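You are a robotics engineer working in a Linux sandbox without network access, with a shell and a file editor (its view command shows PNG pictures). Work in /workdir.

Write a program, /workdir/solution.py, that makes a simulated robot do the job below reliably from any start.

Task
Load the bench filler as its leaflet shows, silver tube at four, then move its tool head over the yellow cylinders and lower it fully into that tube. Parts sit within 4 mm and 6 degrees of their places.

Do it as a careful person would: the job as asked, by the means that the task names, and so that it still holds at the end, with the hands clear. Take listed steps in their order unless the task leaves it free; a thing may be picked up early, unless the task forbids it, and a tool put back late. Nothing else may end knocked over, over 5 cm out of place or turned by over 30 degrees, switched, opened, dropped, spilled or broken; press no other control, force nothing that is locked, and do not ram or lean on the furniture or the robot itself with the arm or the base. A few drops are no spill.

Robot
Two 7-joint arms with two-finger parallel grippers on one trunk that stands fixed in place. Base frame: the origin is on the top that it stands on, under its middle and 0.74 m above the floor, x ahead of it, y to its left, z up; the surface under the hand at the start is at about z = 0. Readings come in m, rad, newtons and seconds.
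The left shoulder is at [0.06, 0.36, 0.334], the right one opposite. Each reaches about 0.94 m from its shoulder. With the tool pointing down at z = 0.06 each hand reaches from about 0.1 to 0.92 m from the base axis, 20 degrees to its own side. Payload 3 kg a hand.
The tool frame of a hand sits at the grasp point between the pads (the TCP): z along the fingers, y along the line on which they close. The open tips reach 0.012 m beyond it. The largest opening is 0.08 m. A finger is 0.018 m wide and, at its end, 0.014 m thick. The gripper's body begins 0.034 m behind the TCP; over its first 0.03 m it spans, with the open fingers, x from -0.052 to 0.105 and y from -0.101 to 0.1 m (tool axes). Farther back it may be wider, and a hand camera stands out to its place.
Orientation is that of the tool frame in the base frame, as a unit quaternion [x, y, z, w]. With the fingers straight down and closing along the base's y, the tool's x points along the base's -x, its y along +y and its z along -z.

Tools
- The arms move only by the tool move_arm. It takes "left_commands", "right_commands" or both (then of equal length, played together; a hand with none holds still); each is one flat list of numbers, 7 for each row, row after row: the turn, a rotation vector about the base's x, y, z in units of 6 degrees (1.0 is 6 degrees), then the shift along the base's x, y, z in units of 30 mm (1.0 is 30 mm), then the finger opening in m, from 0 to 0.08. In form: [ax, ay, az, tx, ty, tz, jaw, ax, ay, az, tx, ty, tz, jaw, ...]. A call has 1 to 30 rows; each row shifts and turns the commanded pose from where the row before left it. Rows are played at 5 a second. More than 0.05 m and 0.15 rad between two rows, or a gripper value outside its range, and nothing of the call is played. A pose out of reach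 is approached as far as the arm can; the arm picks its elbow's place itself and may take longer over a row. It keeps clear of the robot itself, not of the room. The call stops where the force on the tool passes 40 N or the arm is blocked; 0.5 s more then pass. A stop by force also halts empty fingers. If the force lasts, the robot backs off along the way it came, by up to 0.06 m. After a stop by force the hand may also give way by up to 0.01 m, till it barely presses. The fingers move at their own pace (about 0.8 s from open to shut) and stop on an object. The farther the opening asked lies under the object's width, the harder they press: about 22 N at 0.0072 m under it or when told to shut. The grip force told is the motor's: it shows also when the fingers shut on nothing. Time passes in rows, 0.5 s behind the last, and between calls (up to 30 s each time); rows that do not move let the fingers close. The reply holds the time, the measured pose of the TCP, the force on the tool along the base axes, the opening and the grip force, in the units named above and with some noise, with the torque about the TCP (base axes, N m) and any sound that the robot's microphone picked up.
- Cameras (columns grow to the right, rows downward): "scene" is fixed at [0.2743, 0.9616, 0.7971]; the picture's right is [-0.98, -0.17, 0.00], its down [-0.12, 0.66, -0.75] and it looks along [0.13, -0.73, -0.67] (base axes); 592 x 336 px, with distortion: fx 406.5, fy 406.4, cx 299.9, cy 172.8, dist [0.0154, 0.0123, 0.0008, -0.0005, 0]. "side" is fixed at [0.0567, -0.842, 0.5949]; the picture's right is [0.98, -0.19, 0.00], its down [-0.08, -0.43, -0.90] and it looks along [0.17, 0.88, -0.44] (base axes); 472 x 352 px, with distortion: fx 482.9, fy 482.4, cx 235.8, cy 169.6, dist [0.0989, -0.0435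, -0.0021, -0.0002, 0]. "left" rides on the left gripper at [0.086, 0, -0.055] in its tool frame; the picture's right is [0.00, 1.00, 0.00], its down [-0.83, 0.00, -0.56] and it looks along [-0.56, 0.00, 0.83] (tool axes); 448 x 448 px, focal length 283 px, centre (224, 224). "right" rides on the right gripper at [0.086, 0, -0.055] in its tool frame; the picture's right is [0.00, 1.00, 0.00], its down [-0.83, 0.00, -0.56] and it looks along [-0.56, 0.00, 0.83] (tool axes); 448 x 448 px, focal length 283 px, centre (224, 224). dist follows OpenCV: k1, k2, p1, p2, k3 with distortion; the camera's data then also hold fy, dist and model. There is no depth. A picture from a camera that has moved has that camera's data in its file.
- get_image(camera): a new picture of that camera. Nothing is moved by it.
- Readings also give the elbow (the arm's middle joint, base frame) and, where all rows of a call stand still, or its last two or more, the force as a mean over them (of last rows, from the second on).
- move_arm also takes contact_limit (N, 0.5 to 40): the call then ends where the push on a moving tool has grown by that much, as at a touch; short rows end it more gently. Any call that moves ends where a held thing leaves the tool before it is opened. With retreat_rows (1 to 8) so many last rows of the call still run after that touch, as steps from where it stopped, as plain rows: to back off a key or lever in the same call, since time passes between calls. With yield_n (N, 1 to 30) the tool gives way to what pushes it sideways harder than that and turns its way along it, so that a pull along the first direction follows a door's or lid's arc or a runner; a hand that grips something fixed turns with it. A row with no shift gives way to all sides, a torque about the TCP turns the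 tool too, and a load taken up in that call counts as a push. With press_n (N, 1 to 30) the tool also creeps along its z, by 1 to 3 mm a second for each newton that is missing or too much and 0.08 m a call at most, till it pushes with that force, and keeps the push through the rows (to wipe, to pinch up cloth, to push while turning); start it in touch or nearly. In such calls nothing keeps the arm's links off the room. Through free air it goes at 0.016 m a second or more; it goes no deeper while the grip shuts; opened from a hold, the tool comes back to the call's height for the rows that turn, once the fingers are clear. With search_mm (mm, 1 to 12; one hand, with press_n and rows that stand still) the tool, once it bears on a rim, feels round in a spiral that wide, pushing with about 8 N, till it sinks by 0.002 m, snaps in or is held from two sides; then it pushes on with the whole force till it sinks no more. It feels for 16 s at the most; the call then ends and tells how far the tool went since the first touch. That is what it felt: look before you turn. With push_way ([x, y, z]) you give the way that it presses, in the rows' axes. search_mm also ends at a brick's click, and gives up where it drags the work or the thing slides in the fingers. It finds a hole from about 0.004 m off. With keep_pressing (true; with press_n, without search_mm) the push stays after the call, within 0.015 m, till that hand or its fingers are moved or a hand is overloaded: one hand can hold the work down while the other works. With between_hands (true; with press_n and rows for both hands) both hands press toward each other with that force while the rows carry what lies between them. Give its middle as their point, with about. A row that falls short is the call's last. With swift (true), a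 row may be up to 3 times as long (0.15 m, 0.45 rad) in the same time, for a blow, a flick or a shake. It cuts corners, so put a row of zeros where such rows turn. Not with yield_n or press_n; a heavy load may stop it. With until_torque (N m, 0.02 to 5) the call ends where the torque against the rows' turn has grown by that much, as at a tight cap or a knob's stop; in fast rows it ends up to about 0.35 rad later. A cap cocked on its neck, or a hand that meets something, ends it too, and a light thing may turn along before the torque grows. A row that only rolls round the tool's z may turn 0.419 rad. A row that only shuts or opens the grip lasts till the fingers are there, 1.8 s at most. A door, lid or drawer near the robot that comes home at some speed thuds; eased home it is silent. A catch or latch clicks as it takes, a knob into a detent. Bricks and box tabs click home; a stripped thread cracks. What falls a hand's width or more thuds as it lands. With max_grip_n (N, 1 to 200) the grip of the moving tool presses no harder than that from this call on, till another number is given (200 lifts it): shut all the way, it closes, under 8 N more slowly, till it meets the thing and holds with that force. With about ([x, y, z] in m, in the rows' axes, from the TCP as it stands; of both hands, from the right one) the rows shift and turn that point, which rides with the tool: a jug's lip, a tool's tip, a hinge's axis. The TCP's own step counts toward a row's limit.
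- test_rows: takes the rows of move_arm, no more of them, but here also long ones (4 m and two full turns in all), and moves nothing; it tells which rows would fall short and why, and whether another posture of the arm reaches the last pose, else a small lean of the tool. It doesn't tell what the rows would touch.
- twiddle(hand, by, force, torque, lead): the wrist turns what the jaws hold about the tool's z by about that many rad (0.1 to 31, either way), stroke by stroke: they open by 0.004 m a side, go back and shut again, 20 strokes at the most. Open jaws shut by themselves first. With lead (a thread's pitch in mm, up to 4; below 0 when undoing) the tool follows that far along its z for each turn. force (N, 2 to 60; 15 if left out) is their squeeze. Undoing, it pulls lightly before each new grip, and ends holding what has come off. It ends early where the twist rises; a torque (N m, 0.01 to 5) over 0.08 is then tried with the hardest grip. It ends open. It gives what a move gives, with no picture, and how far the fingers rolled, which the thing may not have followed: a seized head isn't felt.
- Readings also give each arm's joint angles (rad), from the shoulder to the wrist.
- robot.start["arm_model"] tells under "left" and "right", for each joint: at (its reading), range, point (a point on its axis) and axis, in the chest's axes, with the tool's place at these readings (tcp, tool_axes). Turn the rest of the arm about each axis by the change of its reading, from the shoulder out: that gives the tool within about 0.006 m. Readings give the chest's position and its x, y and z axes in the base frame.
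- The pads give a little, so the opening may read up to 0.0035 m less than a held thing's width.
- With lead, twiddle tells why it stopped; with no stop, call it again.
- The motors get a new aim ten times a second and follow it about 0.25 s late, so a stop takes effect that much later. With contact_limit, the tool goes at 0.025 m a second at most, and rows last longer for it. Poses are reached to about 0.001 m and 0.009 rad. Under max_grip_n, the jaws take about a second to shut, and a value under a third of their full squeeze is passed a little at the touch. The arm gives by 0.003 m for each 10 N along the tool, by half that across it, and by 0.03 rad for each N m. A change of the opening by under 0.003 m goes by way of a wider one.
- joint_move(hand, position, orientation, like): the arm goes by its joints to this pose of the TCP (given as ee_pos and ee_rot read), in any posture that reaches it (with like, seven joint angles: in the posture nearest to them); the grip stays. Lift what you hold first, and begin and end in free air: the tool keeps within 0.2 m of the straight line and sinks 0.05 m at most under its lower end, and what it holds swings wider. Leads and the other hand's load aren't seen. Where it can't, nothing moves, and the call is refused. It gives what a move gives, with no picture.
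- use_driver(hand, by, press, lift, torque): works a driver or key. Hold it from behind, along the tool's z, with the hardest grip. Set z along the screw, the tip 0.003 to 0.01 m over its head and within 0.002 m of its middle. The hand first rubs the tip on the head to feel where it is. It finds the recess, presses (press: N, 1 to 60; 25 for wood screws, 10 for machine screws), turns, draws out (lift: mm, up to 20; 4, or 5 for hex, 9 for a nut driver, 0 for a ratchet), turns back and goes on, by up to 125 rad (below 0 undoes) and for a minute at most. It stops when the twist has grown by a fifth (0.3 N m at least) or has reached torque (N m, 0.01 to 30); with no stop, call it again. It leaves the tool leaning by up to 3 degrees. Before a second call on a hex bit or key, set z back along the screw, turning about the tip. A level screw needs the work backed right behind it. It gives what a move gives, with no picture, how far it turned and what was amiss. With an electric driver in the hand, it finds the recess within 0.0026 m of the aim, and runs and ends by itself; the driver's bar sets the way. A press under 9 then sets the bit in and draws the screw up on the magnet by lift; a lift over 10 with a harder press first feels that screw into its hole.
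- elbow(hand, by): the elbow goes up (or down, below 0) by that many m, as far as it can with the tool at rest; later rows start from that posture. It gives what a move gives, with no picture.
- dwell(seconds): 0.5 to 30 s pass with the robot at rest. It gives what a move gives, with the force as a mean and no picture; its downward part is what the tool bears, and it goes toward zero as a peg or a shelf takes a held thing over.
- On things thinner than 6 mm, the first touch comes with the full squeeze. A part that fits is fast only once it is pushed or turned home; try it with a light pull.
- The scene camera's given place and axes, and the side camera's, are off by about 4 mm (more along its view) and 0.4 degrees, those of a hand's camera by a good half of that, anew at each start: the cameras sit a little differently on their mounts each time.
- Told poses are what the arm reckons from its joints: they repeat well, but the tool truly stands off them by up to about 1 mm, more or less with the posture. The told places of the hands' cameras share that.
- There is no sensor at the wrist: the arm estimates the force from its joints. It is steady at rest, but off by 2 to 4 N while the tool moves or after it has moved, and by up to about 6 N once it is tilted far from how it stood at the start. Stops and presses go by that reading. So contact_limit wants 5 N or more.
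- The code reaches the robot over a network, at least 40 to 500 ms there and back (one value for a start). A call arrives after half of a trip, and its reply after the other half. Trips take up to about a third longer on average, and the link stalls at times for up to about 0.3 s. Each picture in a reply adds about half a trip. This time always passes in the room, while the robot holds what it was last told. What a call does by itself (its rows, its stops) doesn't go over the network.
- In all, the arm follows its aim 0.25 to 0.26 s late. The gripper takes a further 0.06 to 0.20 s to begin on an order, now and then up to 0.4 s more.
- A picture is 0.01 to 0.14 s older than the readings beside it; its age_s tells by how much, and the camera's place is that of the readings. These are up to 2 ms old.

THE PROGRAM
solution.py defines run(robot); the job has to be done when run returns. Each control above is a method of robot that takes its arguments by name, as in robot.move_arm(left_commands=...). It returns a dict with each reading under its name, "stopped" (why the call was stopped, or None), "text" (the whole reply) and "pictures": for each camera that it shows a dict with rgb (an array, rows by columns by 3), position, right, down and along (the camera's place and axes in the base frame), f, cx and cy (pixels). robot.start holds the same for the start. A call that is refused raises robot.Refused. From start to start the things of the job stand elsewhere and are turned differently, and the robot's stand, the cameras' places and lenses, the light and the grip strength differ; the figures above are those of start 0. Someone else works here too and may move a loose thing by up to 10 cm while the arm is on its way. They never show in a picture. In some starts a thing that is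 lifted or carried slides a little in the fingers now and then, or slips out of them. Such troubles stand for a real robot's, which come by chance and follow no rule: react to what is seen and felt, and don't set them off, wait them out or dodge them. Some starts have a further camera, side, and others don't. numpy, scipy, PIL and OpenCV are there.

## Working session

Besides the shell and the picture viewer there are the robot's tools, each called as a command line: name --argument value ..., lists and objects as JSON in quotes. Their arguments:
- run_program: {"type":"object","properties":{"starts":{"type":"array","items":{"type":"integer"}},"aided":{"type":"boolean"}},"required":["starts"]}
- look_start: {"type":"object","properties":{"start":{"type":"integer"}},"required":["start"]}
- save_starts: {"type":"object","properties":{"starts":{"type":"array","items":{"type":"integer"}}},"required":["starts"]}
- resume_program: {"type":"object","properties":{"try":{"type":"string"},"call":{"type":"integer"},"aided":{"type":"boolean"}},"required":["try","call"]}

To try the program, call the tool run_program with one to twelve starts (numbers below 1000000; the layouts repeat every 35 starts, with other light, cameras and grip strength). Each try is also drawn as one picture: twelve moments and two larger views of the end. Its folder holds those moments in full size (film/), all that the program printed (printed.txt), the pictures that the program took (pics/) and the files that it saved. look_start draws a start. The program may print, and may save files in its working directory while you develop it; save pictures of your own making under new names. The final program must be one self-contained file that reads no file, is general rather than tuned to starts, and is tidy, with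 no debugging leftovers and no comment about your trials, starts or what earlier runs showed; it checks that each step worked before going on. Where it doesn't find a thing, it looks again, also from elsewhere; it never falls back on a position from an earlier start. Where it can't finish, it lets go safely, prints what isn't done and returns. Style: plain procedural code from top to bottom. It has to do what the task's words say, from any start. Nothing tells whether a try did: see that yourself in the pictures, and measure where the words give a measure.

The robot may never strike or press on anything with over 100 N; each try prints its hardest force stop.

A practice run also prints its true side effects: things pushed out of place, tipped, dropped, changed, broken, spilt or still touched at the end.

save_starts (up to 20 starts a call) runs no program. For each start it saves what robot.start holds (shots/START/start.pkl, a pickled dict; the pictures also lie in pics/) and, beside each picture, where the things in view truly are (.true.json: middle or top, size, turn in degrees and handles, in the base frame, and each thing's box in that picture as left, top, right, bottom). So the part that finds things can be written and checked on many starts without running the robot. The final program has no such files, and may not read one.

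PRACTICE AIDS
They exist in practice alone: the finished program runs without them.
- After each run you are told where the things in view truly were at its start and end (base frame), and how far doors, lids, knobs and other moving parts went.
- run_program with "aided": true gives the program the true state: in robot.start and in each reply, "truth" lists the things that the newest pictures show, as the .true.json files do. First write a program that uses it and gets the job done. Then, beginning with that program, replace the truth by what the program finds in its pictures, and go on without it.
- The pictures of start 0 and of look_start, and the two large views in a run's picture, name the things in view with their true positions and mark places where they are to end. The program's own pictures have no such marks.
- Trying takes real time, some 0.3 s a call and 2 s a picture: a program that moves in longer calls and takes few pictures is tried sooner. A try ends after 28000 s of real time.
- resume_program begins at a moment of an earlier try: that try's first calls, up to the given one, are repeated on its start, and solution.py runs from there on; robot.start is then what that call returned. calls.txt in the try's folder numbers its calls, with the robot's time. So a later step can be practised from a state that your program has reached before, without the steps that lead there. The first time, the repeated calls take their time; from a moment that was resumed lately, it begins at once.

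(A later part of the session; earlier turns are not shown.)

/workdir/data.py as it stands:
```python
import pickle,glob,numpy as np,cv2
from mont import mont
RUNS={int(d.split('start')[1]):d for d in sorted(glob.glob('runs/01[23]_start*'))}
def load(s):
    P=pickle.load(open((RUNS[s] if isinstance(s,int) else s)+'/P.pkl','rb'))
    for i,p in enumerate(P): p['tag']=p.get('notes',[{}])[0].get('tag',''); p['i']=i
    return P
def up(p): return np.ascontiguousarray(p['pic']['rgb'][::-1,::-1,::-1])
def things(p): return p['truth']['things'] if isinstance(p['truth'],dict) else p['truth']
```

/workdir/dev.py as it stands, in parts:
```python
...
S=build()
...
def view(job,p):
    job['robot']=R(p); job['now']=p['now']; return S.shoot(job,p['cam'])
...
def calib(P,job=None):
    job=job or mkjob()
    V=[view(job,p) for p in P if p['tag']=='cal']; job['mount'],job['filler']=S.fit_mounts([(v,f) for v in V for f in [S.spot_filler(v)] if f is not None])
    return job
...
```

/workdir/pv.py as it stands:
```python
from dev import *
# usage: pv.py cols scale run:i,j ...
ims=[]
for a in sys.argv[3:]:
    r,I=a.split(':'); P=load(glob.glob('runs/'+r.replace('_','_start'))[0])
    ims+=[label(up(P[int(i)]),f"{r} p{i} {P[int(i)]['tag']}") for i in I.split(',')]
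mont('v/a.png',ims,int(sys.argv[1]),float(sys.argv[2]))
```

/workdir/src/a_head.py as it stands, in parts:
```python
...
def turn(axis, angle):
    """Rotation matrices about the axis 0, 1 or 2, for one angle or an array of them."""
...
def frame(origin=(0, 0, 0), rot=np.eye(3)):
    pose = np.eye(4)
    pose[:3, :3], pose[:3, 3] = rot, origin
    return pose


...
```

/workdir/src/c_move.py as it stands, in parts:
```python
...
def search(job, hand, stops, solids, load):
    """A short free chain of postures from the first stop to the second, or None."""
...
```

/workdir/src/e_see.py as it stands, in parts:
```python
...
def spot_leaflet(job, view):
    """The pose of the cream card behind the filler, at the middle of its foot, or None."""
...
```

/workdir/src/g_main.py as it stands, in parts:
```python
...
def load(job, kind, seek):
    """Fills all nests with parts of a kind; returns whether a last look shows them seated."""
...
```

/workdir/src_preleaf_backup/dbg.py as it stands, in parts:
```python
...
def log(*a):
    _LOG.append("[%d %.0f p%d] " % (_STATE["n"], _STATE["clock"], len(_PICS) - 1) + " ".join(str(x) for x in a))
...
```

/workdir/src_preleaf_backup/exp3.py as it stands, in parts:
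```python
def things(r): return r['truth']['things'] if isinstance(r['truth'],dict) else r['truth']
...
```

```bash
cd /workdir && python - <<'E'
import re,glob
for d in sorted(glob.glob('runs/028*')):
    z=None
    for l in open(d+'/log.txt'):
        if 'CARRY tube' in l:
            m=re.findall(r'\[([^\]]*)\]',l); z=float(m[1].split()[2]); ax=m[2].split()[2]; first=True
        elif 'CARRY' in l: z=None
        if 'held share' in l and z is not None and z<0.06 and first:
            first=False; m=re.search(r'p(\d+)\].*share (\S+) change \[.*?\] \[(.*?)\].* err \[(.*?)\] tilt (\S+)',l)
            print(d[14:],'p'+m[1],'z',ax,'sh',m[2],'swing %.0f'%sum(float(x)**2 for x in m[3].split())**.5,'err',' '.join(m[4].split()),m[5],end=' | ')
E
echo; awk -F'[][ ]' '$2>=760 && $2<=790' runs/028_start17/log.txt | grep -v locate | cut -c1-200 | head -24; python pv.py 4 0.8 028_0:9,10 028_31:9 028_30:6 028_0:63 028_31:71 028_6:102,107
```

```text
0 p59 z -1. sh 0.84 swing 1 err -6. 0. 1. 90.9/90 | 0 p63 z -1. sh 0.89 swing 38 err -0.2 1.1 0.1 37.7/39 | 0 p84 z -0.91 sh 0.88 swing 26 err -0.7 0.6 0.4 25.0/26 | 0 p96 z -1. sh 0.76 swing 5 err -0.1 -0.9 0.3 4.8/4 | 0 p143 z -1. sh 0.86 swing 1 err -6.1 0.1 0.7 90.9/90 | 0 p147 z -1. sh 0.85 swing 3 err 0.2 0.6 0.1 2.6/3 | 0 p164 z -1. sh 0.87 swing 0 err 0.1 -1.2 -0.1 89.8/90 | 0 p168 z -0.71 sh 0.86 swing 0 err 0.6 0.4 -0.6 0.2/0 | 17 p58 z -1. sh 0.89 swing 2 err 3.5 3.6 -0.7 92.1/92 | 17 p62 z -1. sh 0.80 swing 2 err -0.2 -1.5 -1. 1.5/0 | 17 p102 z -1. sh 0.85 swing 0 err -0.9 -2.6 0.1 89.7/90 | 17 p117 z -0.71 sh 0.82 swing 0 err 0.2 -0.2 -0.1 0.3/1 | 30 p97 z -1. sh 0.82 swing 1 err -0. 0.2 -0.3 0.9/1 | 30 p118 z -0.91 sh 0.87 swing 0 err -0.2 0. -0. 90.0/90 | 30 p122 z -0.71 sh 0.73 swing 0 err 0.4 0.6 0.2 0.2/0 | 31 p67 z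 -1. sh 0.87 swing 0 err 0.7 -0.2 1. 90.0/90 | 31 p71 z -1. sh 0.75 swing 36 err 1.4 1.5 -1.1 36.0/36 | 31 p92 z -1. sh 0.89 swing 2 err -5.3 0.3 -0.7 89.5/90 | 31 p96 z -0.82 sh 0.87 swing 0 err -0.1 0.7 0.4 0.4/0 | 31 p113 z -0.92 sh 0.61 swing 0 err 0.4 0.5 0.3 90.2/90 | 31 p117 z -1. sh 0.61 swing 34 err 6.1 23.7 14.1 33.9/2 | 31 p181 z -1. sh 0.94 swing 45 err 0.3 0.3 0.2 44.8/45 | 31 p189 z -1. sh 0.88 swing 1 err -0.1 0.3 -0.1 0.8/1 | 5 p64 z -1. sh 0.81 swing 2 err -6.3 -0.4 0.5 91.0/90 | 5 p68 z -1. sh 0.90 swing 1 err -1.3 -0.9 -2.8 0.8/2 | 5 p113 z -1. sh 0.78 swing 2 err -2.4 3.5 0.9 90.5/90 | 5 p117 z -1. sh 0.83 swing 0 err -0.1 -0.5 -0.2 0.4/0 | 6 p59 z -1. sh 0.84 swing 1 err -5.8 -0.3 0.1 89.3/90 | 6 p63 z -1. sh 0.99 swing 30 err 7.2 -6.4 -3.7 30.4/24 | 6 p84 z -0.85 sh 0.84 swing 36 err 3.1 3.1 1.1 36.2/38 | 6 p102 z -1. sh 0.72 swing 16 err 1.3 1. -4.6 15.6/16 | 6 p107 z -1. sh 0.88 swing 28 err 0.3 -0.7 -11.5 27.3/33 | 6 p112 z -1. sh 0.74 swing 3 err -0.8 -1.6 -1.7 2.6/0 | 6 p131 z -0.91 sh 0.84 swing 12 err -0.5 1. 0.6 11.8/12 | 
```

View /workdir/v/a.png

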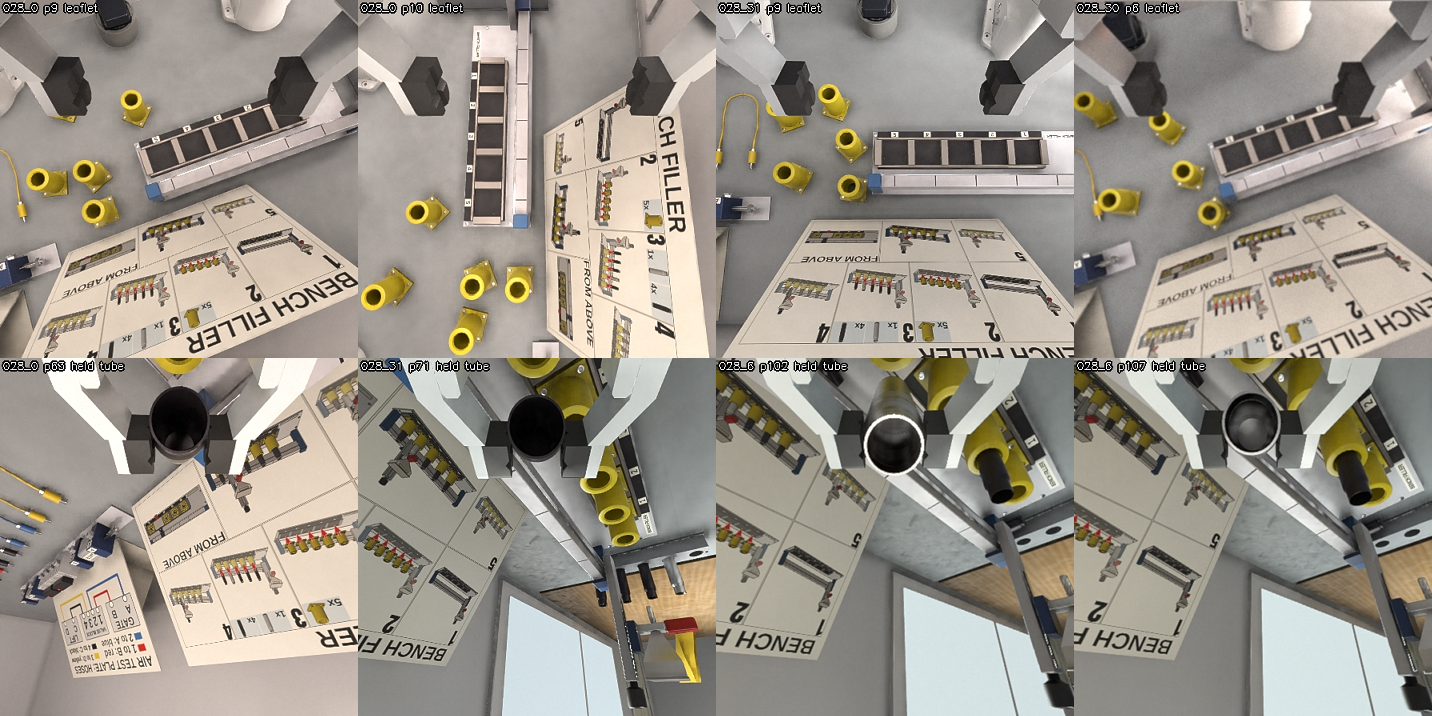

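```bash
cd /workdir && cat > t59.py <<'E'
from dev import *
for r in ('31','30','5','17','6','0'):
    P=load('runs/028_start'+r); job=calib(P); job['random']=np.random.default_rng(0)
    L=[t for p in P if p['truth'] for t in things(p) if 'leaflet' in t['name']][0]
    T=S.frame((*L['centre'][:2],0),S.turn(2,np.radians(L['yaw']+90)))@S.frame((-.0965,0,0))
    v=view(job,[p for p in P if p['tag']=='leaflet'][0]); out=[]
    for lean in (0.45,0.5,0.524,0.55,0.58):
        S.CARD_LEAN=lean; S.log=lambda *a:out.append((lean,(1000*(a[1][:2]-L['centre'][:2])).round().tolist(),a[-1][6:])); S.spot_leaflet(job,v)
    S.log=lambda *a:None; print(r,out)
E
python t59.py; python pv.py 3 1 028_31:116,117 028_6:63;  awk -F'[][ ]' '$2>=560 && $2<=580' runs/028_start31/log.txt | grep -v locate | cut -c1-200 | head -24; grep -n "REFUSED" -B2 runs/028_start17/log.txt | cut -c1-200 | sed -n 20,42p
```

```text
31 [(0.45, [-3.0, 8.0], '0.41'), (0.5, [-3.0, 2.0], '0.69'), (0.524, [-4.0, 2.0], '0.72'), (0.55, [-4.0, -2.0], '0.54'), (0.58, [-3.0, -4.0], '0.50')]
30 [(0.45, [-2.0, -1.0], '0.45'), (0.5, [-3.0, 1.0], '0.65'), (0.524, [-3.0, 0.0], '0.65'), (0.55, [-3.0, 3.0], '0.51'), (0.58, [-2.0, -6.0], '0.44')]
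5 [(0.45, [0.0, 3.0], '0.40'), (0.5, [-0.0, -2.0], '0.67'), (0.524, [-1.0, -1.0], '0.65'), (0.55, [-1.0, -5.0], '0.53'), (0.58, [-0.0, -9.0], '0.47')]
17 [(0.45, [-4.0, -2.0], '0.39'), (0.5, [-5.0, -2.0], '0.64'), (0.524, [-6.0, -1.0], '0.64'), (0.55, [-5.0, 2.0], '0.54'), (0.58, [-4.0, 7.0], '0.50')]
6 [(0.45, [-0.0, -0.0], '0.39'), (0.5, [-1.0, 1.0], '0.65'), (0.524, [-2.0, 0.0], '0.66'), (0.55, [-5.0, -2.0], '0.49'), (0.58, [-2.0, -5.0], '0.42')]
0 [(0.45, [-2.0, -9.0], '0.34'), (0.5, [-3.0, -0.0], '0.56'), (0.524, [-3.0, 0.0], '0.57'), (0.55, [-3.0, 3.0], '0.52'), (0.58, [-3.0, 7.0], '0.45')]
[560 1019 p115]  jm left [0.5604 0.5043 0.1549] qerr 0.003 [-0.021, 0.202, -0.265, 2.332, 0.204, 0.609, 1.101]
[561 1020 p115]  jm left [0.6059 0.4952 0.102 ] qerr 0.016 [0.059, 0.429, -0.293, 2.169, 0.22, 0.572, 1.705]
[564 1023 p116]   adjust [-2.3  3.5  0. ] [-0.   0.   0.1]
[566 1028 p116]   forget tube 26 [0.5812 0.5371 0.013 ]
[567 1030 p116] bypass 3 price 1.54
[568 1038 p116]  jm left [0.2986 0.4533 0.3822] qerr 0.075 [-2.429, -0.799, 1.316, 2.393, 0.696, 2.735, -0.138]
[569 1043 p116]  jm left [0.2298 0.1116 0.1871] qerr 0.011 [0.508, 0.684, 0.846, 2.182, -0.677, 2.225, 0.127]
[571 1044 p117]   held share 0.61 change [14.4 53.  24.1] [32.8 -8.1 -1.1] true [0.23, 0.113, 0.143] err [ 6.1 23.7 14.1] tilt 33.9/2 yaw 0.0
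[571 1044 p117] UNCLEAR
[572 1052 p117] TEXT move_arm stopped in row 23 (left hand): the force on the tool changed by as much as was asked; the commanded pose now lies on the row's line, as far along as the tool got ["stoppe
[577 1058 p118]  jm left [0.2238 0.0851 0.2045] qerr 0.003 [0.712, 0.291, 0.705, 2.332, -0.654, 1.848, -0.443]
[578 1063 p118]  jm left [0.5274 0.3785 0.3091] qerr 0.030 [1.414, -0.885, -1.241, 2.307, -0.859, 1.326, -3.316]
[580 1064 p119] look
660-[622 1240 p130]  jm left [0.2038 0.585  0.1106] qerr 0.035 [0.922, 0.328, -1.972, 2.882, -2.316, -0.129, -1.644]
661:[622 1240 p130] REFUSED joint_move it found no way there; nothing moved
662:[622 1240 p130] REFUSED joint_move it found no way there; nothing moved
663-[623 1241 p130]  jm left [0.2002 0.5772 0.1063] qerr 0.011 [0.951, 0.321, -1.976, 2.899, -2.346, -0.103, -1.651]
664:[623 1241 p130] REFUSED joint_move it found no way there; nothing moved
--
827-[735 1542 p155]  jm left [-0.03    0.8147  0.1892] qerr 0.011 [-0.595, 0.176, -0.913, 2.431, -0.942, 0.99, -0.946]
828-[736 1545 p155]  jm left [0.1795 0.582  0.1174] qerr 0.021 [0.824, 0.223, -2.028, 2.831, -2.536, -0.244, -1.353]
829:[736 1545 p155] REFUSED joint_move it found no way there; nothing moved
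830-[737 1547 p155]  jm left [0.1944 0.5546 0.1142] qerr 0.012 [0.967, 0.26, -2.035, 2.866, -2.538, -0.243, -1.365]
831:[737 1547 p155] REFUSED joint_move it found no way there; nothing moved
832-[738 1548 p155]  jm left [0.1997 0.5412 0.1127] qerr 0.016 [1.037, 0.286, -2.028, 2.883, -2.536, -0.246, -1.367]
833:[738 1548 p155] REFUSED joint_move it found no way there; nothing moved
834:[738 1548 p155] REFUSED joint_move it found no way there; nothing moved
835:[738 1548 p155] REFUSED joint_move it found no way there; nothing moved
836-[738 1548 p155] CARRY tube 83 left cost 6.47 [0.2252 0.4523 0.017 ] [-0.  0. -1.] to [0.2012 0.0946 0.0132] [ 1.03  0.25 -1.8   2.92 -2.41 -0.37 -1.47]
837:[738 1548 p155] REFUSED joint_move it found no way there; nothing moved
838:[738 1548 p155] REFUSED joint_move it found no way there; nothing moved
839:[738 1548 p155] REFUSED joint_move it found no way there; nothing moved
840:[738 1548 p155] REFUSED joint_move it found no way there; nothing moved
841:[738 1548 p155] REFUSED joint_move it found no way there; nothing moved
842-[738 1548 p155] CARRY tube 83 left cost 7.77 [0.2252 0.4523 0.017 ] [-0.  0. -1.] to [0.2012 0.0946 0.0132] [ 1.03  0.25 -1.8   2.92 -2.41 -0.37 -1.47]
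843:[738 1548 p155] REFUSED joint_move it found no way there; nothing moved
```

View /workdir/v/a.png

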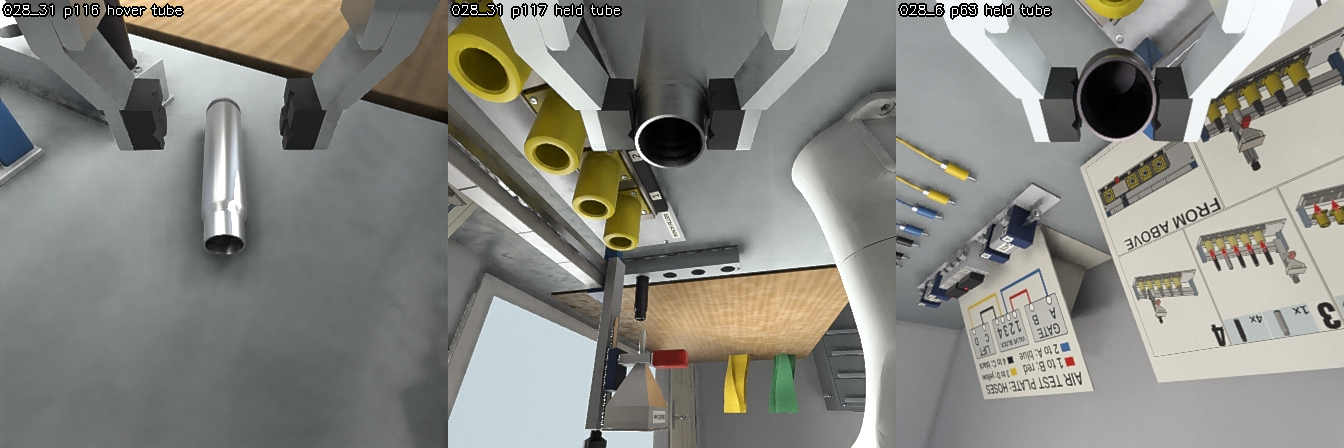

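```bash
cd /workdir && wc -l src/*.py && cat src/a_head.py src/b_kin.py
```

```text
   116 src/a_head.py
   290 src/b_kin.py
   225 src/c_move.py
   271 src/d_plan.py
    54 src/dbg.py
   311 src/e_see.py
    68 src/exp1.py
    53 src/exp10.py
    57 src/exp2.py
   108 src/exp3.py
    26 src/exp4.py
    17 src/exp5.py
    18 src/exp6.py
    25 src/exp7.py
    25 src/exp8.py
    22 src/exp9.py
   448 src/f_find.py
   530 src/g_main.py
  2664 total
"""Load the bench filler as its leaflet shows, then lower its head into the silver tube.

The leaflet's order: five yellow holders into the nests, a tube into each holder (the silver
one at four), the carriage to four, the head down. Lengths are in m, angles in rad unless
they are named degrees, and a pose is a 4 x 4 matrix in the base frame.
"""
import functools
import heapq
import itertools

import cv2
import numpy as np
from scipy import ndimage
from scipy.linalg import block_diag
from scipy.optimize import least_squares
from scipy.spatial.transform import Rotation

# The filler, in a frame on the table under nest 3: x toward the rail, y toward nest 1.
PITCH = 0.076
NEST_Y = {n: (3 - n) * PITCH for n in range(1, 6)}
PLATE_TOP, NEST_FLOOR, NEST_RIM = 0.006, 0.016, 0.022
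LABEL_X, LABEL_Z = -0.044, 0.0163
LABELS = np.array([(LABEL_X, y, LABEL_Z) for y in NEST_Y.values()])
CARRIAGE_HOME = 0.255
KNOB_X, KNOB_Z, KNOB_TOP, KNOB_RADIUS = 0.054, 0.308, 0.321, 0.014
HANDLE_X, HANDLE_Z, HANDLE_TOP, HEAD_STROKE = -0.039, 0.21, 0.2195, 0.04
RACK_X, RACK_Y, RACK_PITCH, RACK_FLOOR, RACK_TOP = -0.005, 0.375, 0.058, 0.005, 0.036
SILVER_NEST = 4
LEAFLET_X, LEAFLET_Y = 0.15, -0.15
CARD_WIDTH, CARD_LENGTH, CARD_LEAN = 0.42, 0.328, 0.63

# The parts, in a frame at the middle of the foot with z up the axis.
HOLDER_HEIGHT, HOLDER_RADIUS, BORE_RADIUS, BORE_FLOOR = 0.07, 0.0225, 0.014, 0.012
FLANGE_HALF, FLANGE_HEIGHT = 0.028, 0.0095
TUBE_HEIGHT, TUBE_RADIUS, NECK_RADIUS = 0.115, 0.013, 0.0109

# The robot faces a wall. Its left arm is the mirror image of the right one.
WALL_X = 0.705
HANDS = ("left", "right")
OTHER = {"left": "right", "right": "left"}
PARKED = np.array([-0.7, -0.35, 0.0, 1.9, 0.0, 1.59, 0.0])
UPPER_ARM = np.array([0.0825, 0.0, 0.316])
FOREARM = np.array([-0.0825, 0.0, 0.384])
WRIST = np.array([-0.088, 0.0, 0.207])
MIRROR = {"left": np.array([1.0, -1.0, 1.0]), "right": np.ones(3)}
DOWN = np.diag([-1.0, 1.0, -1.0])
UP = np.array([0.0, 0.0, 1.0])
OPEN = 0.08
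CAMERA = np.array([[0, -0.827, -0.5622, 0.086], [1, 0, 0, 0], [0, -0.5622, 0.827, -0.055],
                   [0, 0, 0, 1]])


# ---------------------------------------------------------------- geometry

def turn(axis, angle):
    """Rotation matrices about the axis 0, 1 or 2, for one angle or an array of them."""
    angle = np.asarray(angle, float)
    i, j = (axis + 1) % 3, (axis + 2) % 3
    rot = np.zeros(angle.shape + (3, 3))
    rot[..., axis, axis] = 1
    rot[..., i, i] = rot[..., j, j] = np.cos(angle)
    rot[..., j, i] = np.sin(angle)
    rot[..., i, j] = -rot[..., j, i]
    return rot


def frame(origin=(0, 0, 0), rot=np.eye(3)):
    pose = np.eye(4)
    pose[:3, :3], pose[:3, 3] = rot, origin
    return pose


def inverse(pose):
    return frame(-pose[:3, :3].T @ pose[:3, 3], pose[:3, :3].T)


def shifted(pose, by):
    return frame(pose[:3, 3] + by, pose[:3, :3])


def nudged(pose, step):
    """The pose after a shift and a turn, six numbers in its own axes."""
    return pose @ frame(step[:3], Rotation.from_rotvec(step[3:]).as_matrix())


def apply(pose, points):
    return np.asarray(points, float) @ pose[:3, :3].T + pose[:3, 3]


def difference(a, b):
    """The shift and the rotation vector, in base axes, that lead from pose a to pose b."""
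    return b[:3, 3] - a[:3, 3], Rotation.from_matrix(b[:3, :3] @ a[:3, :3].T).as_rotvec()


def length(v):
    return np.sqrt(np.sum(np.square(v), axis=-1))


def unit(v):
    return v / np.maximum(length(v), 1e-12)[..., None]


def pointing(yaw_degrees, lean_degrees=0.0):
    """Tool axes: fingers down, the hand leaning to its camera's side, then turned about z."""
    return turn(2, np.radians(yaw_degrees)) @ turn(1, -np.radians(lean_degrees)) @ DOWN


def tilt(pose):
    return np.arccos(np.clip(pose[2, 2], -1, 1))


def upright(pose, height):
    """The pose stood straight at a height, with its place and heading kept."""
    return frame((*pose[:2, 3], height), turn(2, np.arctan2(pose[1, 0], pose[0, 0])))


# ---------------------------------------------------------------- kinematics

def links(q):
    """Origins and axes of a right arm's links, from its shoulder, for rows of joint angles."""
    rots = [turn(2, q[..., 0])]
    for k in range(1, 7):
        rots.append(rots[-1] @ turn(2 - k % 2, q[..., k]))
    elbow = rots[2] @ UPPER_ARM
    wrist = elbow + rots[3] @ FOREARM
    tcp = wrist + rots[5] @ WRIST
    return [0 * tcp] * 3 + [elbow, wrist, wrist, tcp], rots


def to_arm(job, hand, pose):
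    """A base pose as a right arm with its shoulder at the origin would see it."""
    m = MIRROR[hand]
    return frame((pose[:3, 3] - job["shoulder"][hand]) * m, pose[:3, :3] * np.outer(m, m))


def tool_at(job, hand, q):
    origins, rots = links(q)
    m = MIRROR[hand]
    return frame(origins[6] * m + job["shoulder"][hand], rots[6] * np.outer(m, m))


def strain(job, q):
    """How awkward postures are: near a joint's limit, or with the elbow swung aside."""
    room = np.minimum(q - job["range"][:, 0], job["range"][:, 1] - q)
    wanted = np.array([0.5, 0.4, 0.5, 0.2, 0.5, 0.4, 0.4])
    cost = 3.5 * np.sum(np.maximum(0, 1 - room / wanted) ** 2, axis=-1)
    cost = cost + 0.15 * q[..., 2] ** 2 + 0.2 * q[..., 4] ** 2 + 0.03 * q[..., 0] ** 2
    cost = cost + 4 * np.maximum(0, 1.2 - q[..., 3]) ** 2
    return np.where((room.min(axis=-1) > 0.02) & (q[..., 3] > 0.65), cost, np.inf)


def postures(job, hand, pose):
    """The joint angles that reach a pose, one set for each of many angles of the last joint."""
    goal = to_arm(job, hand, pose)
    q7 = np.tile(np.linspace(*job["range"][6], 96), 2)
    branch = np.repeat([1.0, -1.0], 96)
    rot6 = goal[:3, :3] @ turn(2, -q7)
    wrist = goal[:3, 3] - rot6 @ WRIST
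    a, b = length(UPPER_ARM), length(FOREARM)
    with np.errstate(invalid="ignore"):
        q4 = (np.arccos((length(wrist) ** 2 - a * a - b * b) / (2 * a * b))
              + np.arcsin(UPPER_ARM[0] / a) - np.arcsin(FOREARM[0] / b))
        in4 = FOREARM + turn(1, -q4) @ UPPER_ARM
        in6 = np.einsum("nij,ni->nj", rot6, wrist)
        q6 = (branch * np.arccos(in4[:, 2] / np.hypot(in6[:, 0], in6[:, 2]))
              - np.arctan2(in6[:, 0], in6[:, 2]))
        q6 = (q6 + 1.8) % (2 * np.pi) - 1.8
        in5 = np.einsum("nij,nj->ni", turn(1, q6), in6)
        q5 = np.angle((in4[:, 0] + 1j * in4[:, 1]) * (in5[:, 0] - 1j * in5[:, 1]))
        rot3 = rot6 @ turn(1, -q6) @ turn(2, -q5) @ turn(1, -q4)
        q = np.vstack([np.column_stack([
            np.arctan2(s * rot3[:, 1, 2], s * rot3[:, 0, 2]), s * np.arccos(rot3[:, 2, 2]),
            np.arctan2(s * rot3[:, 2, 1], -s * rot3[:, 2, 0]), q4, q5, q6, q7]) for s in (1, -1)])
        cost = strain(job, q)
    order = np.argsort(cost)
    return q[order[cost[order] < 7]]


def follow(job, hand, q, poses):
    """The postures in which the arm passes through nearby poses from q, or None."""
    track = []
    for pose in poses:
        goal = to_arm(job, hand, pose)
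        for _ in range(25):
            origins, rots = links(q)
            error = np.concatenate(difference(frame(origins[6], rots[6]), goal))
            if length(error) < 3e-4:
                break
            axes = np.array([rots[k][:, 2 - k % 2] for k in range(7)])
            jacobian = np.hstack([np.cross(axes, origins[6] - np.array(origins)), axes]).T
            room = np.minimum(q - job["range"][:, 0], job["range"][:, 1] - q)
            ease = np.clip(room / 0.15, 0.05, 1) ** 2
            step = ease * (jacobian.T @ np.linalg.solve(
                (jacobian * ease) @ jacobian.T + 1e-5 * np.eye(6), error))
            q = q + step * min(1.0, 0.2 / np.abs(step).max())
        else:
            return None
        if not np.isfinite(strain(job, q)):
            return None
        track.append(q)
    return np.array(track)


# ---------------------------------------------------------------- room to move

def balls(start, end, count, radius):
    return np.column_stack([np.linspace(start, end, count), np.full(count, radius)])


def hand_balls(jaw):
    """Balls (x, y, z, radius) that fill the hand, in the tool frame of a right arm."""
    parts = [balls((x, -0.09, -0.045), (x, 0.09, -0.045), 15, 0.0125) for x in (-0.01, 0.01)]
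    parts += [balls((0, -0.08, z), (0, 0.08, z), 9, 0.026) for z in (-0.062, -0.083)]
    parts += [balls((0, 0.085, -0.105), (0, 0.06, -0.105), 2, 0.023),
              balls((0, 0, -0.085), (0, 0, -0.085), 1, 0.036),
              balls((0, 0, -0.12), (0, 0, -0.15), 2, 0.047),
              balls((-0.012, -0.068, -0.118), (0.012, -0.068, -0.118), 2, 0.023),
              balls((-0.039, 0, -0.05), (-0.039, 0, -0.07), 2, 0.018),
              balls((0.04, 0, -0.084), (0.07, 0, -0.072), 3, 0.01),
              balls((0.093, 0, -0.062), (0.093, 0, -0.062), 1, 0.02)]
    for s in (-1, 1):
        parts += [balls((x, s * (jaw / 2 + 0.007), -0.005), (x, s * (jaw / 2 + 0.007), 0.005),
                        2, 0.0075) for x in (-0.003, 0.003)]
        parts += [balls((x, s * (jaw / 2 + 0.012), -0.016), (x, s * (jaw / 2 + 0.018), -0.028),
                        2, 0.009) for x in (-0.004, 0.004)]
    return np.vstack(parts)


LINK_BALLS = {
    3: np.vstack([balls((0, -0.05, 0), (0, 0.05, 0), 2, 0.065),
                  balls((-0.07, 0, 0.06), (-0.0825, 0, 0.17), 3, 0.062)]),
    4: np.vstack([balls((0, 0.06, -0.17), (0, 0.09, -0.06), 4, 0.038),
                  balls((0, 0.04, 0), (0, 0.078, 0), 2, 0.056)]),
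    5: np.vstack([balls((0, -0.012, 0), (-0.04, -0.008, -0.005), 2, 0.053),
                  balls((-0.088, 0, 0.03), (-0.088, 0, -0.055), 4, 0.047)]),
}


def arm_balls(job, hand, q, jaw, load=None):
    """Centres (postures x balls x 3) and radii of an arm and of a load given in its tool frame."""
    origins, rots = links(np.atleast_2d(q))
    groups = list(LINK_BALLS.items()) + [(6, hand_balls(jaw))]
    if load is not None:
        groups.append((6, load * np.append(MIRROR[hand], 1)))
    centres = np.concatenate([b[:, :3] @ rots[k].transpose(0, 2, 1) + origins[k][:, None]
                              for k, b in groups], axis=1)
    return (centres * MIRROR[hand] + job["shoulder"][hand],
            np.concatenate([b[:, 3] for _, b in groups]))


def part_balls(kind, pose):
    if kind == "holder":
        edge = FLANGE_HALF - 0.005
        found = np.vstack([balls((0, 0, 0.024), (0, 0, 0.056), 3, 0.025)]
                          + [balls((x, -edge, 0.005), (x, edge, 0.005), 4, 0.007)
                             for x in np.linspace(-edge, edge, 4)])
    else:
        found = balls((0, 0, 0.01), (0, 0, TUBE_HEIGHT - 0.01), 9, TUBE_RADIUS + 0.001)
    return np.column_stack([apply(pose, found[:, :3]), found[:, 3]])


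def box(pose, x, y, z, rounding=0.0):
    """A solid between limits in a pose's axes; the rounding of its upright edges makes rods."""
    limits = np.array([x, y, z], float)
    half = (limits[:, 1] - limits[:, 0]) / 2 - [rounding, rounding, 0]
    return inverse(pose @ frame(limits.mean(axis=1))), half, rounding


def rod(pose, radius, z):
    return box(pose, (-radius, radius), (-radius, radius), z, radius)


def layer(height):
    return box(frame(), (-2, 2), (-2, 2), (-1, height))


def part_solids(part):
    if part["kind"] == "holder":
        side = (-FLANGE_HALF, FLANGE_HALF)
        return [rod(part["pose"], HOLDER_RADIUS, (0, HOLDER_HEIGHT)),
                box(part["pose"], side, side, (0, FLANGE_HEIGHT))]
    return [rod(part["pose"], TUBE_RADIUS, (0, TUBE_HEIGHT))]


def card_solid(foot, slack):
    """A card that leans back from the middle of its foot, with the room under it."""
    return box(foot @ frame(rot=turn(1, CARD_LEAN - 0.06)), (-slack, 0.2),
               (-CARD_WIDTH / 2 - 2 * slack, CARD_WIDTH / 2 + 2 * slack), (-slack, CARD_LENGTH + 0.02))


def filler_solids(job):
    """The filler and what stands round it, by name."""
    base = job["filler"]
    carriage = base @ frame((0, job["carriage"], 0))
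    head = carriage @ frame((0, 0, -job["lowered"]))
    return {
        "plate": box(base, (-0.055, 0.096), (-0.204, 0.299), (0, PLATE_TOP)),
        "strip": box(base, (-0.053, -0.035), (-0.197, 0.197), (0, NEST_FLOOR)),
        "tray": box(base, (-0.035, 0.036), (-0.199, 0.199), (0, NEST_RIM)),
        "rail": box(base, (0.063, 0.091), (-0.19, 0.29), (0.057, 0.105)),
        "near post": box(base, (0.067, 0.093), (-0.202, -0.179), (0, 0.112)),
        "far post": box(base, (0.067, 0.093), (0.275, 0.298), (0, 0.112)),
        "slide": box(carriage, (0.06, 0.094), (-0.019, 0.019), (0.057, 0.114)),
        "column": box(carriage, (0.04, 0.067), (-0.015, 0.015), (0.05, 0.287)),
        "knob": rod(carriage @ frame((KNOB_X, 0, 0)), KNOB_RADIUS, (0.287, KNOB_TOP)),
        "hopper": box(head, (-0.029, 0.029), (-0.041, 0.041), (0.25, 0.288)),
        "funnel": box(head, (-0.022, 0.045), (-0.028, 0.028), (0.225, 0.25)),
        "bracket": box(head, (-0.022, 0.045), (-0.014, 0.014), (0.192, 0.225)),
        "handle": box(head, (-0.063, -0.022), (-0.011, 0.011), (0.2, HANDLE_TOP)),
        "nozzle": rod(head, 0.006, (0.169, 0.2)),
        "rack": box(base @ frame((RACK_X, RACK_Y, 0)), (-0.145, 0.145), (-0.026, 0.026),
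                    (0, RACK_TOP)),
        "leaflet": (card_solid(base @ frame((LEAFLET_X, LEAFLET_Y, 0)), 0.035) if job["leaflet"] is None
                    else card_solid(job["leaflet"], 0.003)),
        "hose chart": card_solid(base @ frame((0.167, -0.735, 0)), 0.01),
        "test plate": box(base, (0.085, 0.2), (-1.1, -0.43), (0, 0.05)),
        "hoses": box(base, (-0.22, 0.09), (-1.1, -0.47), (0, 0.016)),
    }


def room_solids(job):
    """The wall behind the table, the robot's own mast and the feet of its arms."""
    solids = [box(frame(), (WALL_X, 1.2), (-1.5, 1.5), (0, 1.5)),
              rod(frame(), 0.05, (0, 0.09)),
              box(frame(), (-0.12, 0.06), (-0.035, 0.035), (0.04, 0.1)),
              rod(frame((0, 0, 0.05), turn(1, -0.26)), 0.04, (0, 1.2))]
    for shoulder in job["shoulder"].values():
        foot = frame(shoulder * [1, 1, 0])
        solids += [box(foot, (-0.155, 0.078), (-0.097, 0.097), (0, 0.05), 0.07),
                   rod(foot, 0.072, (0, 0.22)), rod(foot, 0.1, (0.22, 0.4))]
    return solids


def scenery(job, without=()):
    """All that stands on the table, but for the named pieces and parts."""
    solids = room_solids(job)
    if job["filler"] is not None:
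        solids += [s for name, s in filler_solids(job).items() if name not in without]
    for part in job["parts"]:
        if part["name"] not in without:
            solids += part_solids(part)
    return solids


def obstacles(job, hand, without=()):
    """What an arm keeps off: the scenery, a zone round each shoulder, and the table while unseen."""
    solids = [rod(frame(shoulder), 0.108, (-0.29, 0.07)) for shoulder in job["shoulder"].values()]
    solids.append(rod(frame(job["shoulder"][OTHER[hand]]), 0.145, (-0.13, 0.4)))
    if job["filler"] is None:
        solids.append(box(frame(), (0.2, 1), (-1, 1), (0, KNOB_TOP)))
    return solids + scenery(job, without)


def arm_solids(job, hand):
    origins, rots = links(joints(job, hand))
    m = MIRROR[hand]
    return [box(frame(origins[k] * m + job["shoulder"][hand], rots[k] * np.outer(m, m)), x, y, z)
            for k, x, y, z in ((2, (-0.07, 0.15), (-0.12, 0.12), (0, 0.38)),
                               (3, (-0.16, 0.06), (-0.13, 0.13), (-0.06, 0.45)),
                               (6, (-0.07, 0.12), (-0.11, 0.11), (-0.3, 0.02)))]


def distance(solid, points):
    to_solid, half, rounding = solid
    over = np.abs(apply(to_solid, points)) - half
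    flat = (np.hypot(np.maximum(over[..., 0], 0), np.maximum(over[..., 1], 0))
            + np.minimum(np.maximum(over[..., 0], over[..., 1]), 0) - rounding)
    return (np.hypot(np.maximum(flat, 0), np.maximum(over[..., 2], 0))
            + np.minimum(np.maximum(flat, over[..., 2]), 0))


def gaps(centres, radii, solids, enough=0.03):
    """For each set of balls, its gap to the solids and, more leniently, the table, up to enough."""
    height = (centres[..., 2] - radii).min(axis=1)
    gap = np.minimum(enough, np.minimum(height + 0.008, 9 * height))
    low = (centres - radii[:, None]).min(axis=1) - enough
    high = (centres + radii[:, None]).max(axis=1) + enough
    for solid in solids:
        to_solid, half, rounding = solid
        middle = -to_solid[:3, 3] @ to_solid[:3, :3]
        extent = (half + rounding) @ np.abs(to_solid[:3, :3])
        near = np.all((low < middle + extent) & (high > middle - extent), axis=1) & (gap > -0.01)
        if near.any():
            gap[near] = np.minimum(gap[near], (distance(solid, centres[near]) - radii).min(axis=1))
    return gap


def hand_gaps(hand, poses, solids, jaw):
    """The gap of the hand alone in each of the tool poses."""
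    body, poses = hand_balls(jaw), np.reshape(poses, (-1, 4, 4))
    centres = (body[:, :3] * MIRROR[hand]) @ poses[:, :3, :3].transpose(0, 2, 1) + poses[:, None, :3, 3]
    return gaps(centres, body[:, 3], solids)


def clearance(job, hand, q, solids, jaw, load=None, sweep=None):
    """The arm's gap in each posture, also while it is shifted from there by the sweep."""
    centres, radii = arm_balls(job, hand, q, jaw, load)
    gap = gaps(centres, radii, solids)
    if sweep is not None:
        for share in np.linspace(0, 1, int(length(sweep) / 0.03) + 2)[1:]:
            free = gap > -0.004
            if free.any():
                gap[free] = np.minimum(gap[free], gaps(centres[free] + share * sweep, radii, solids))
    return gap
```

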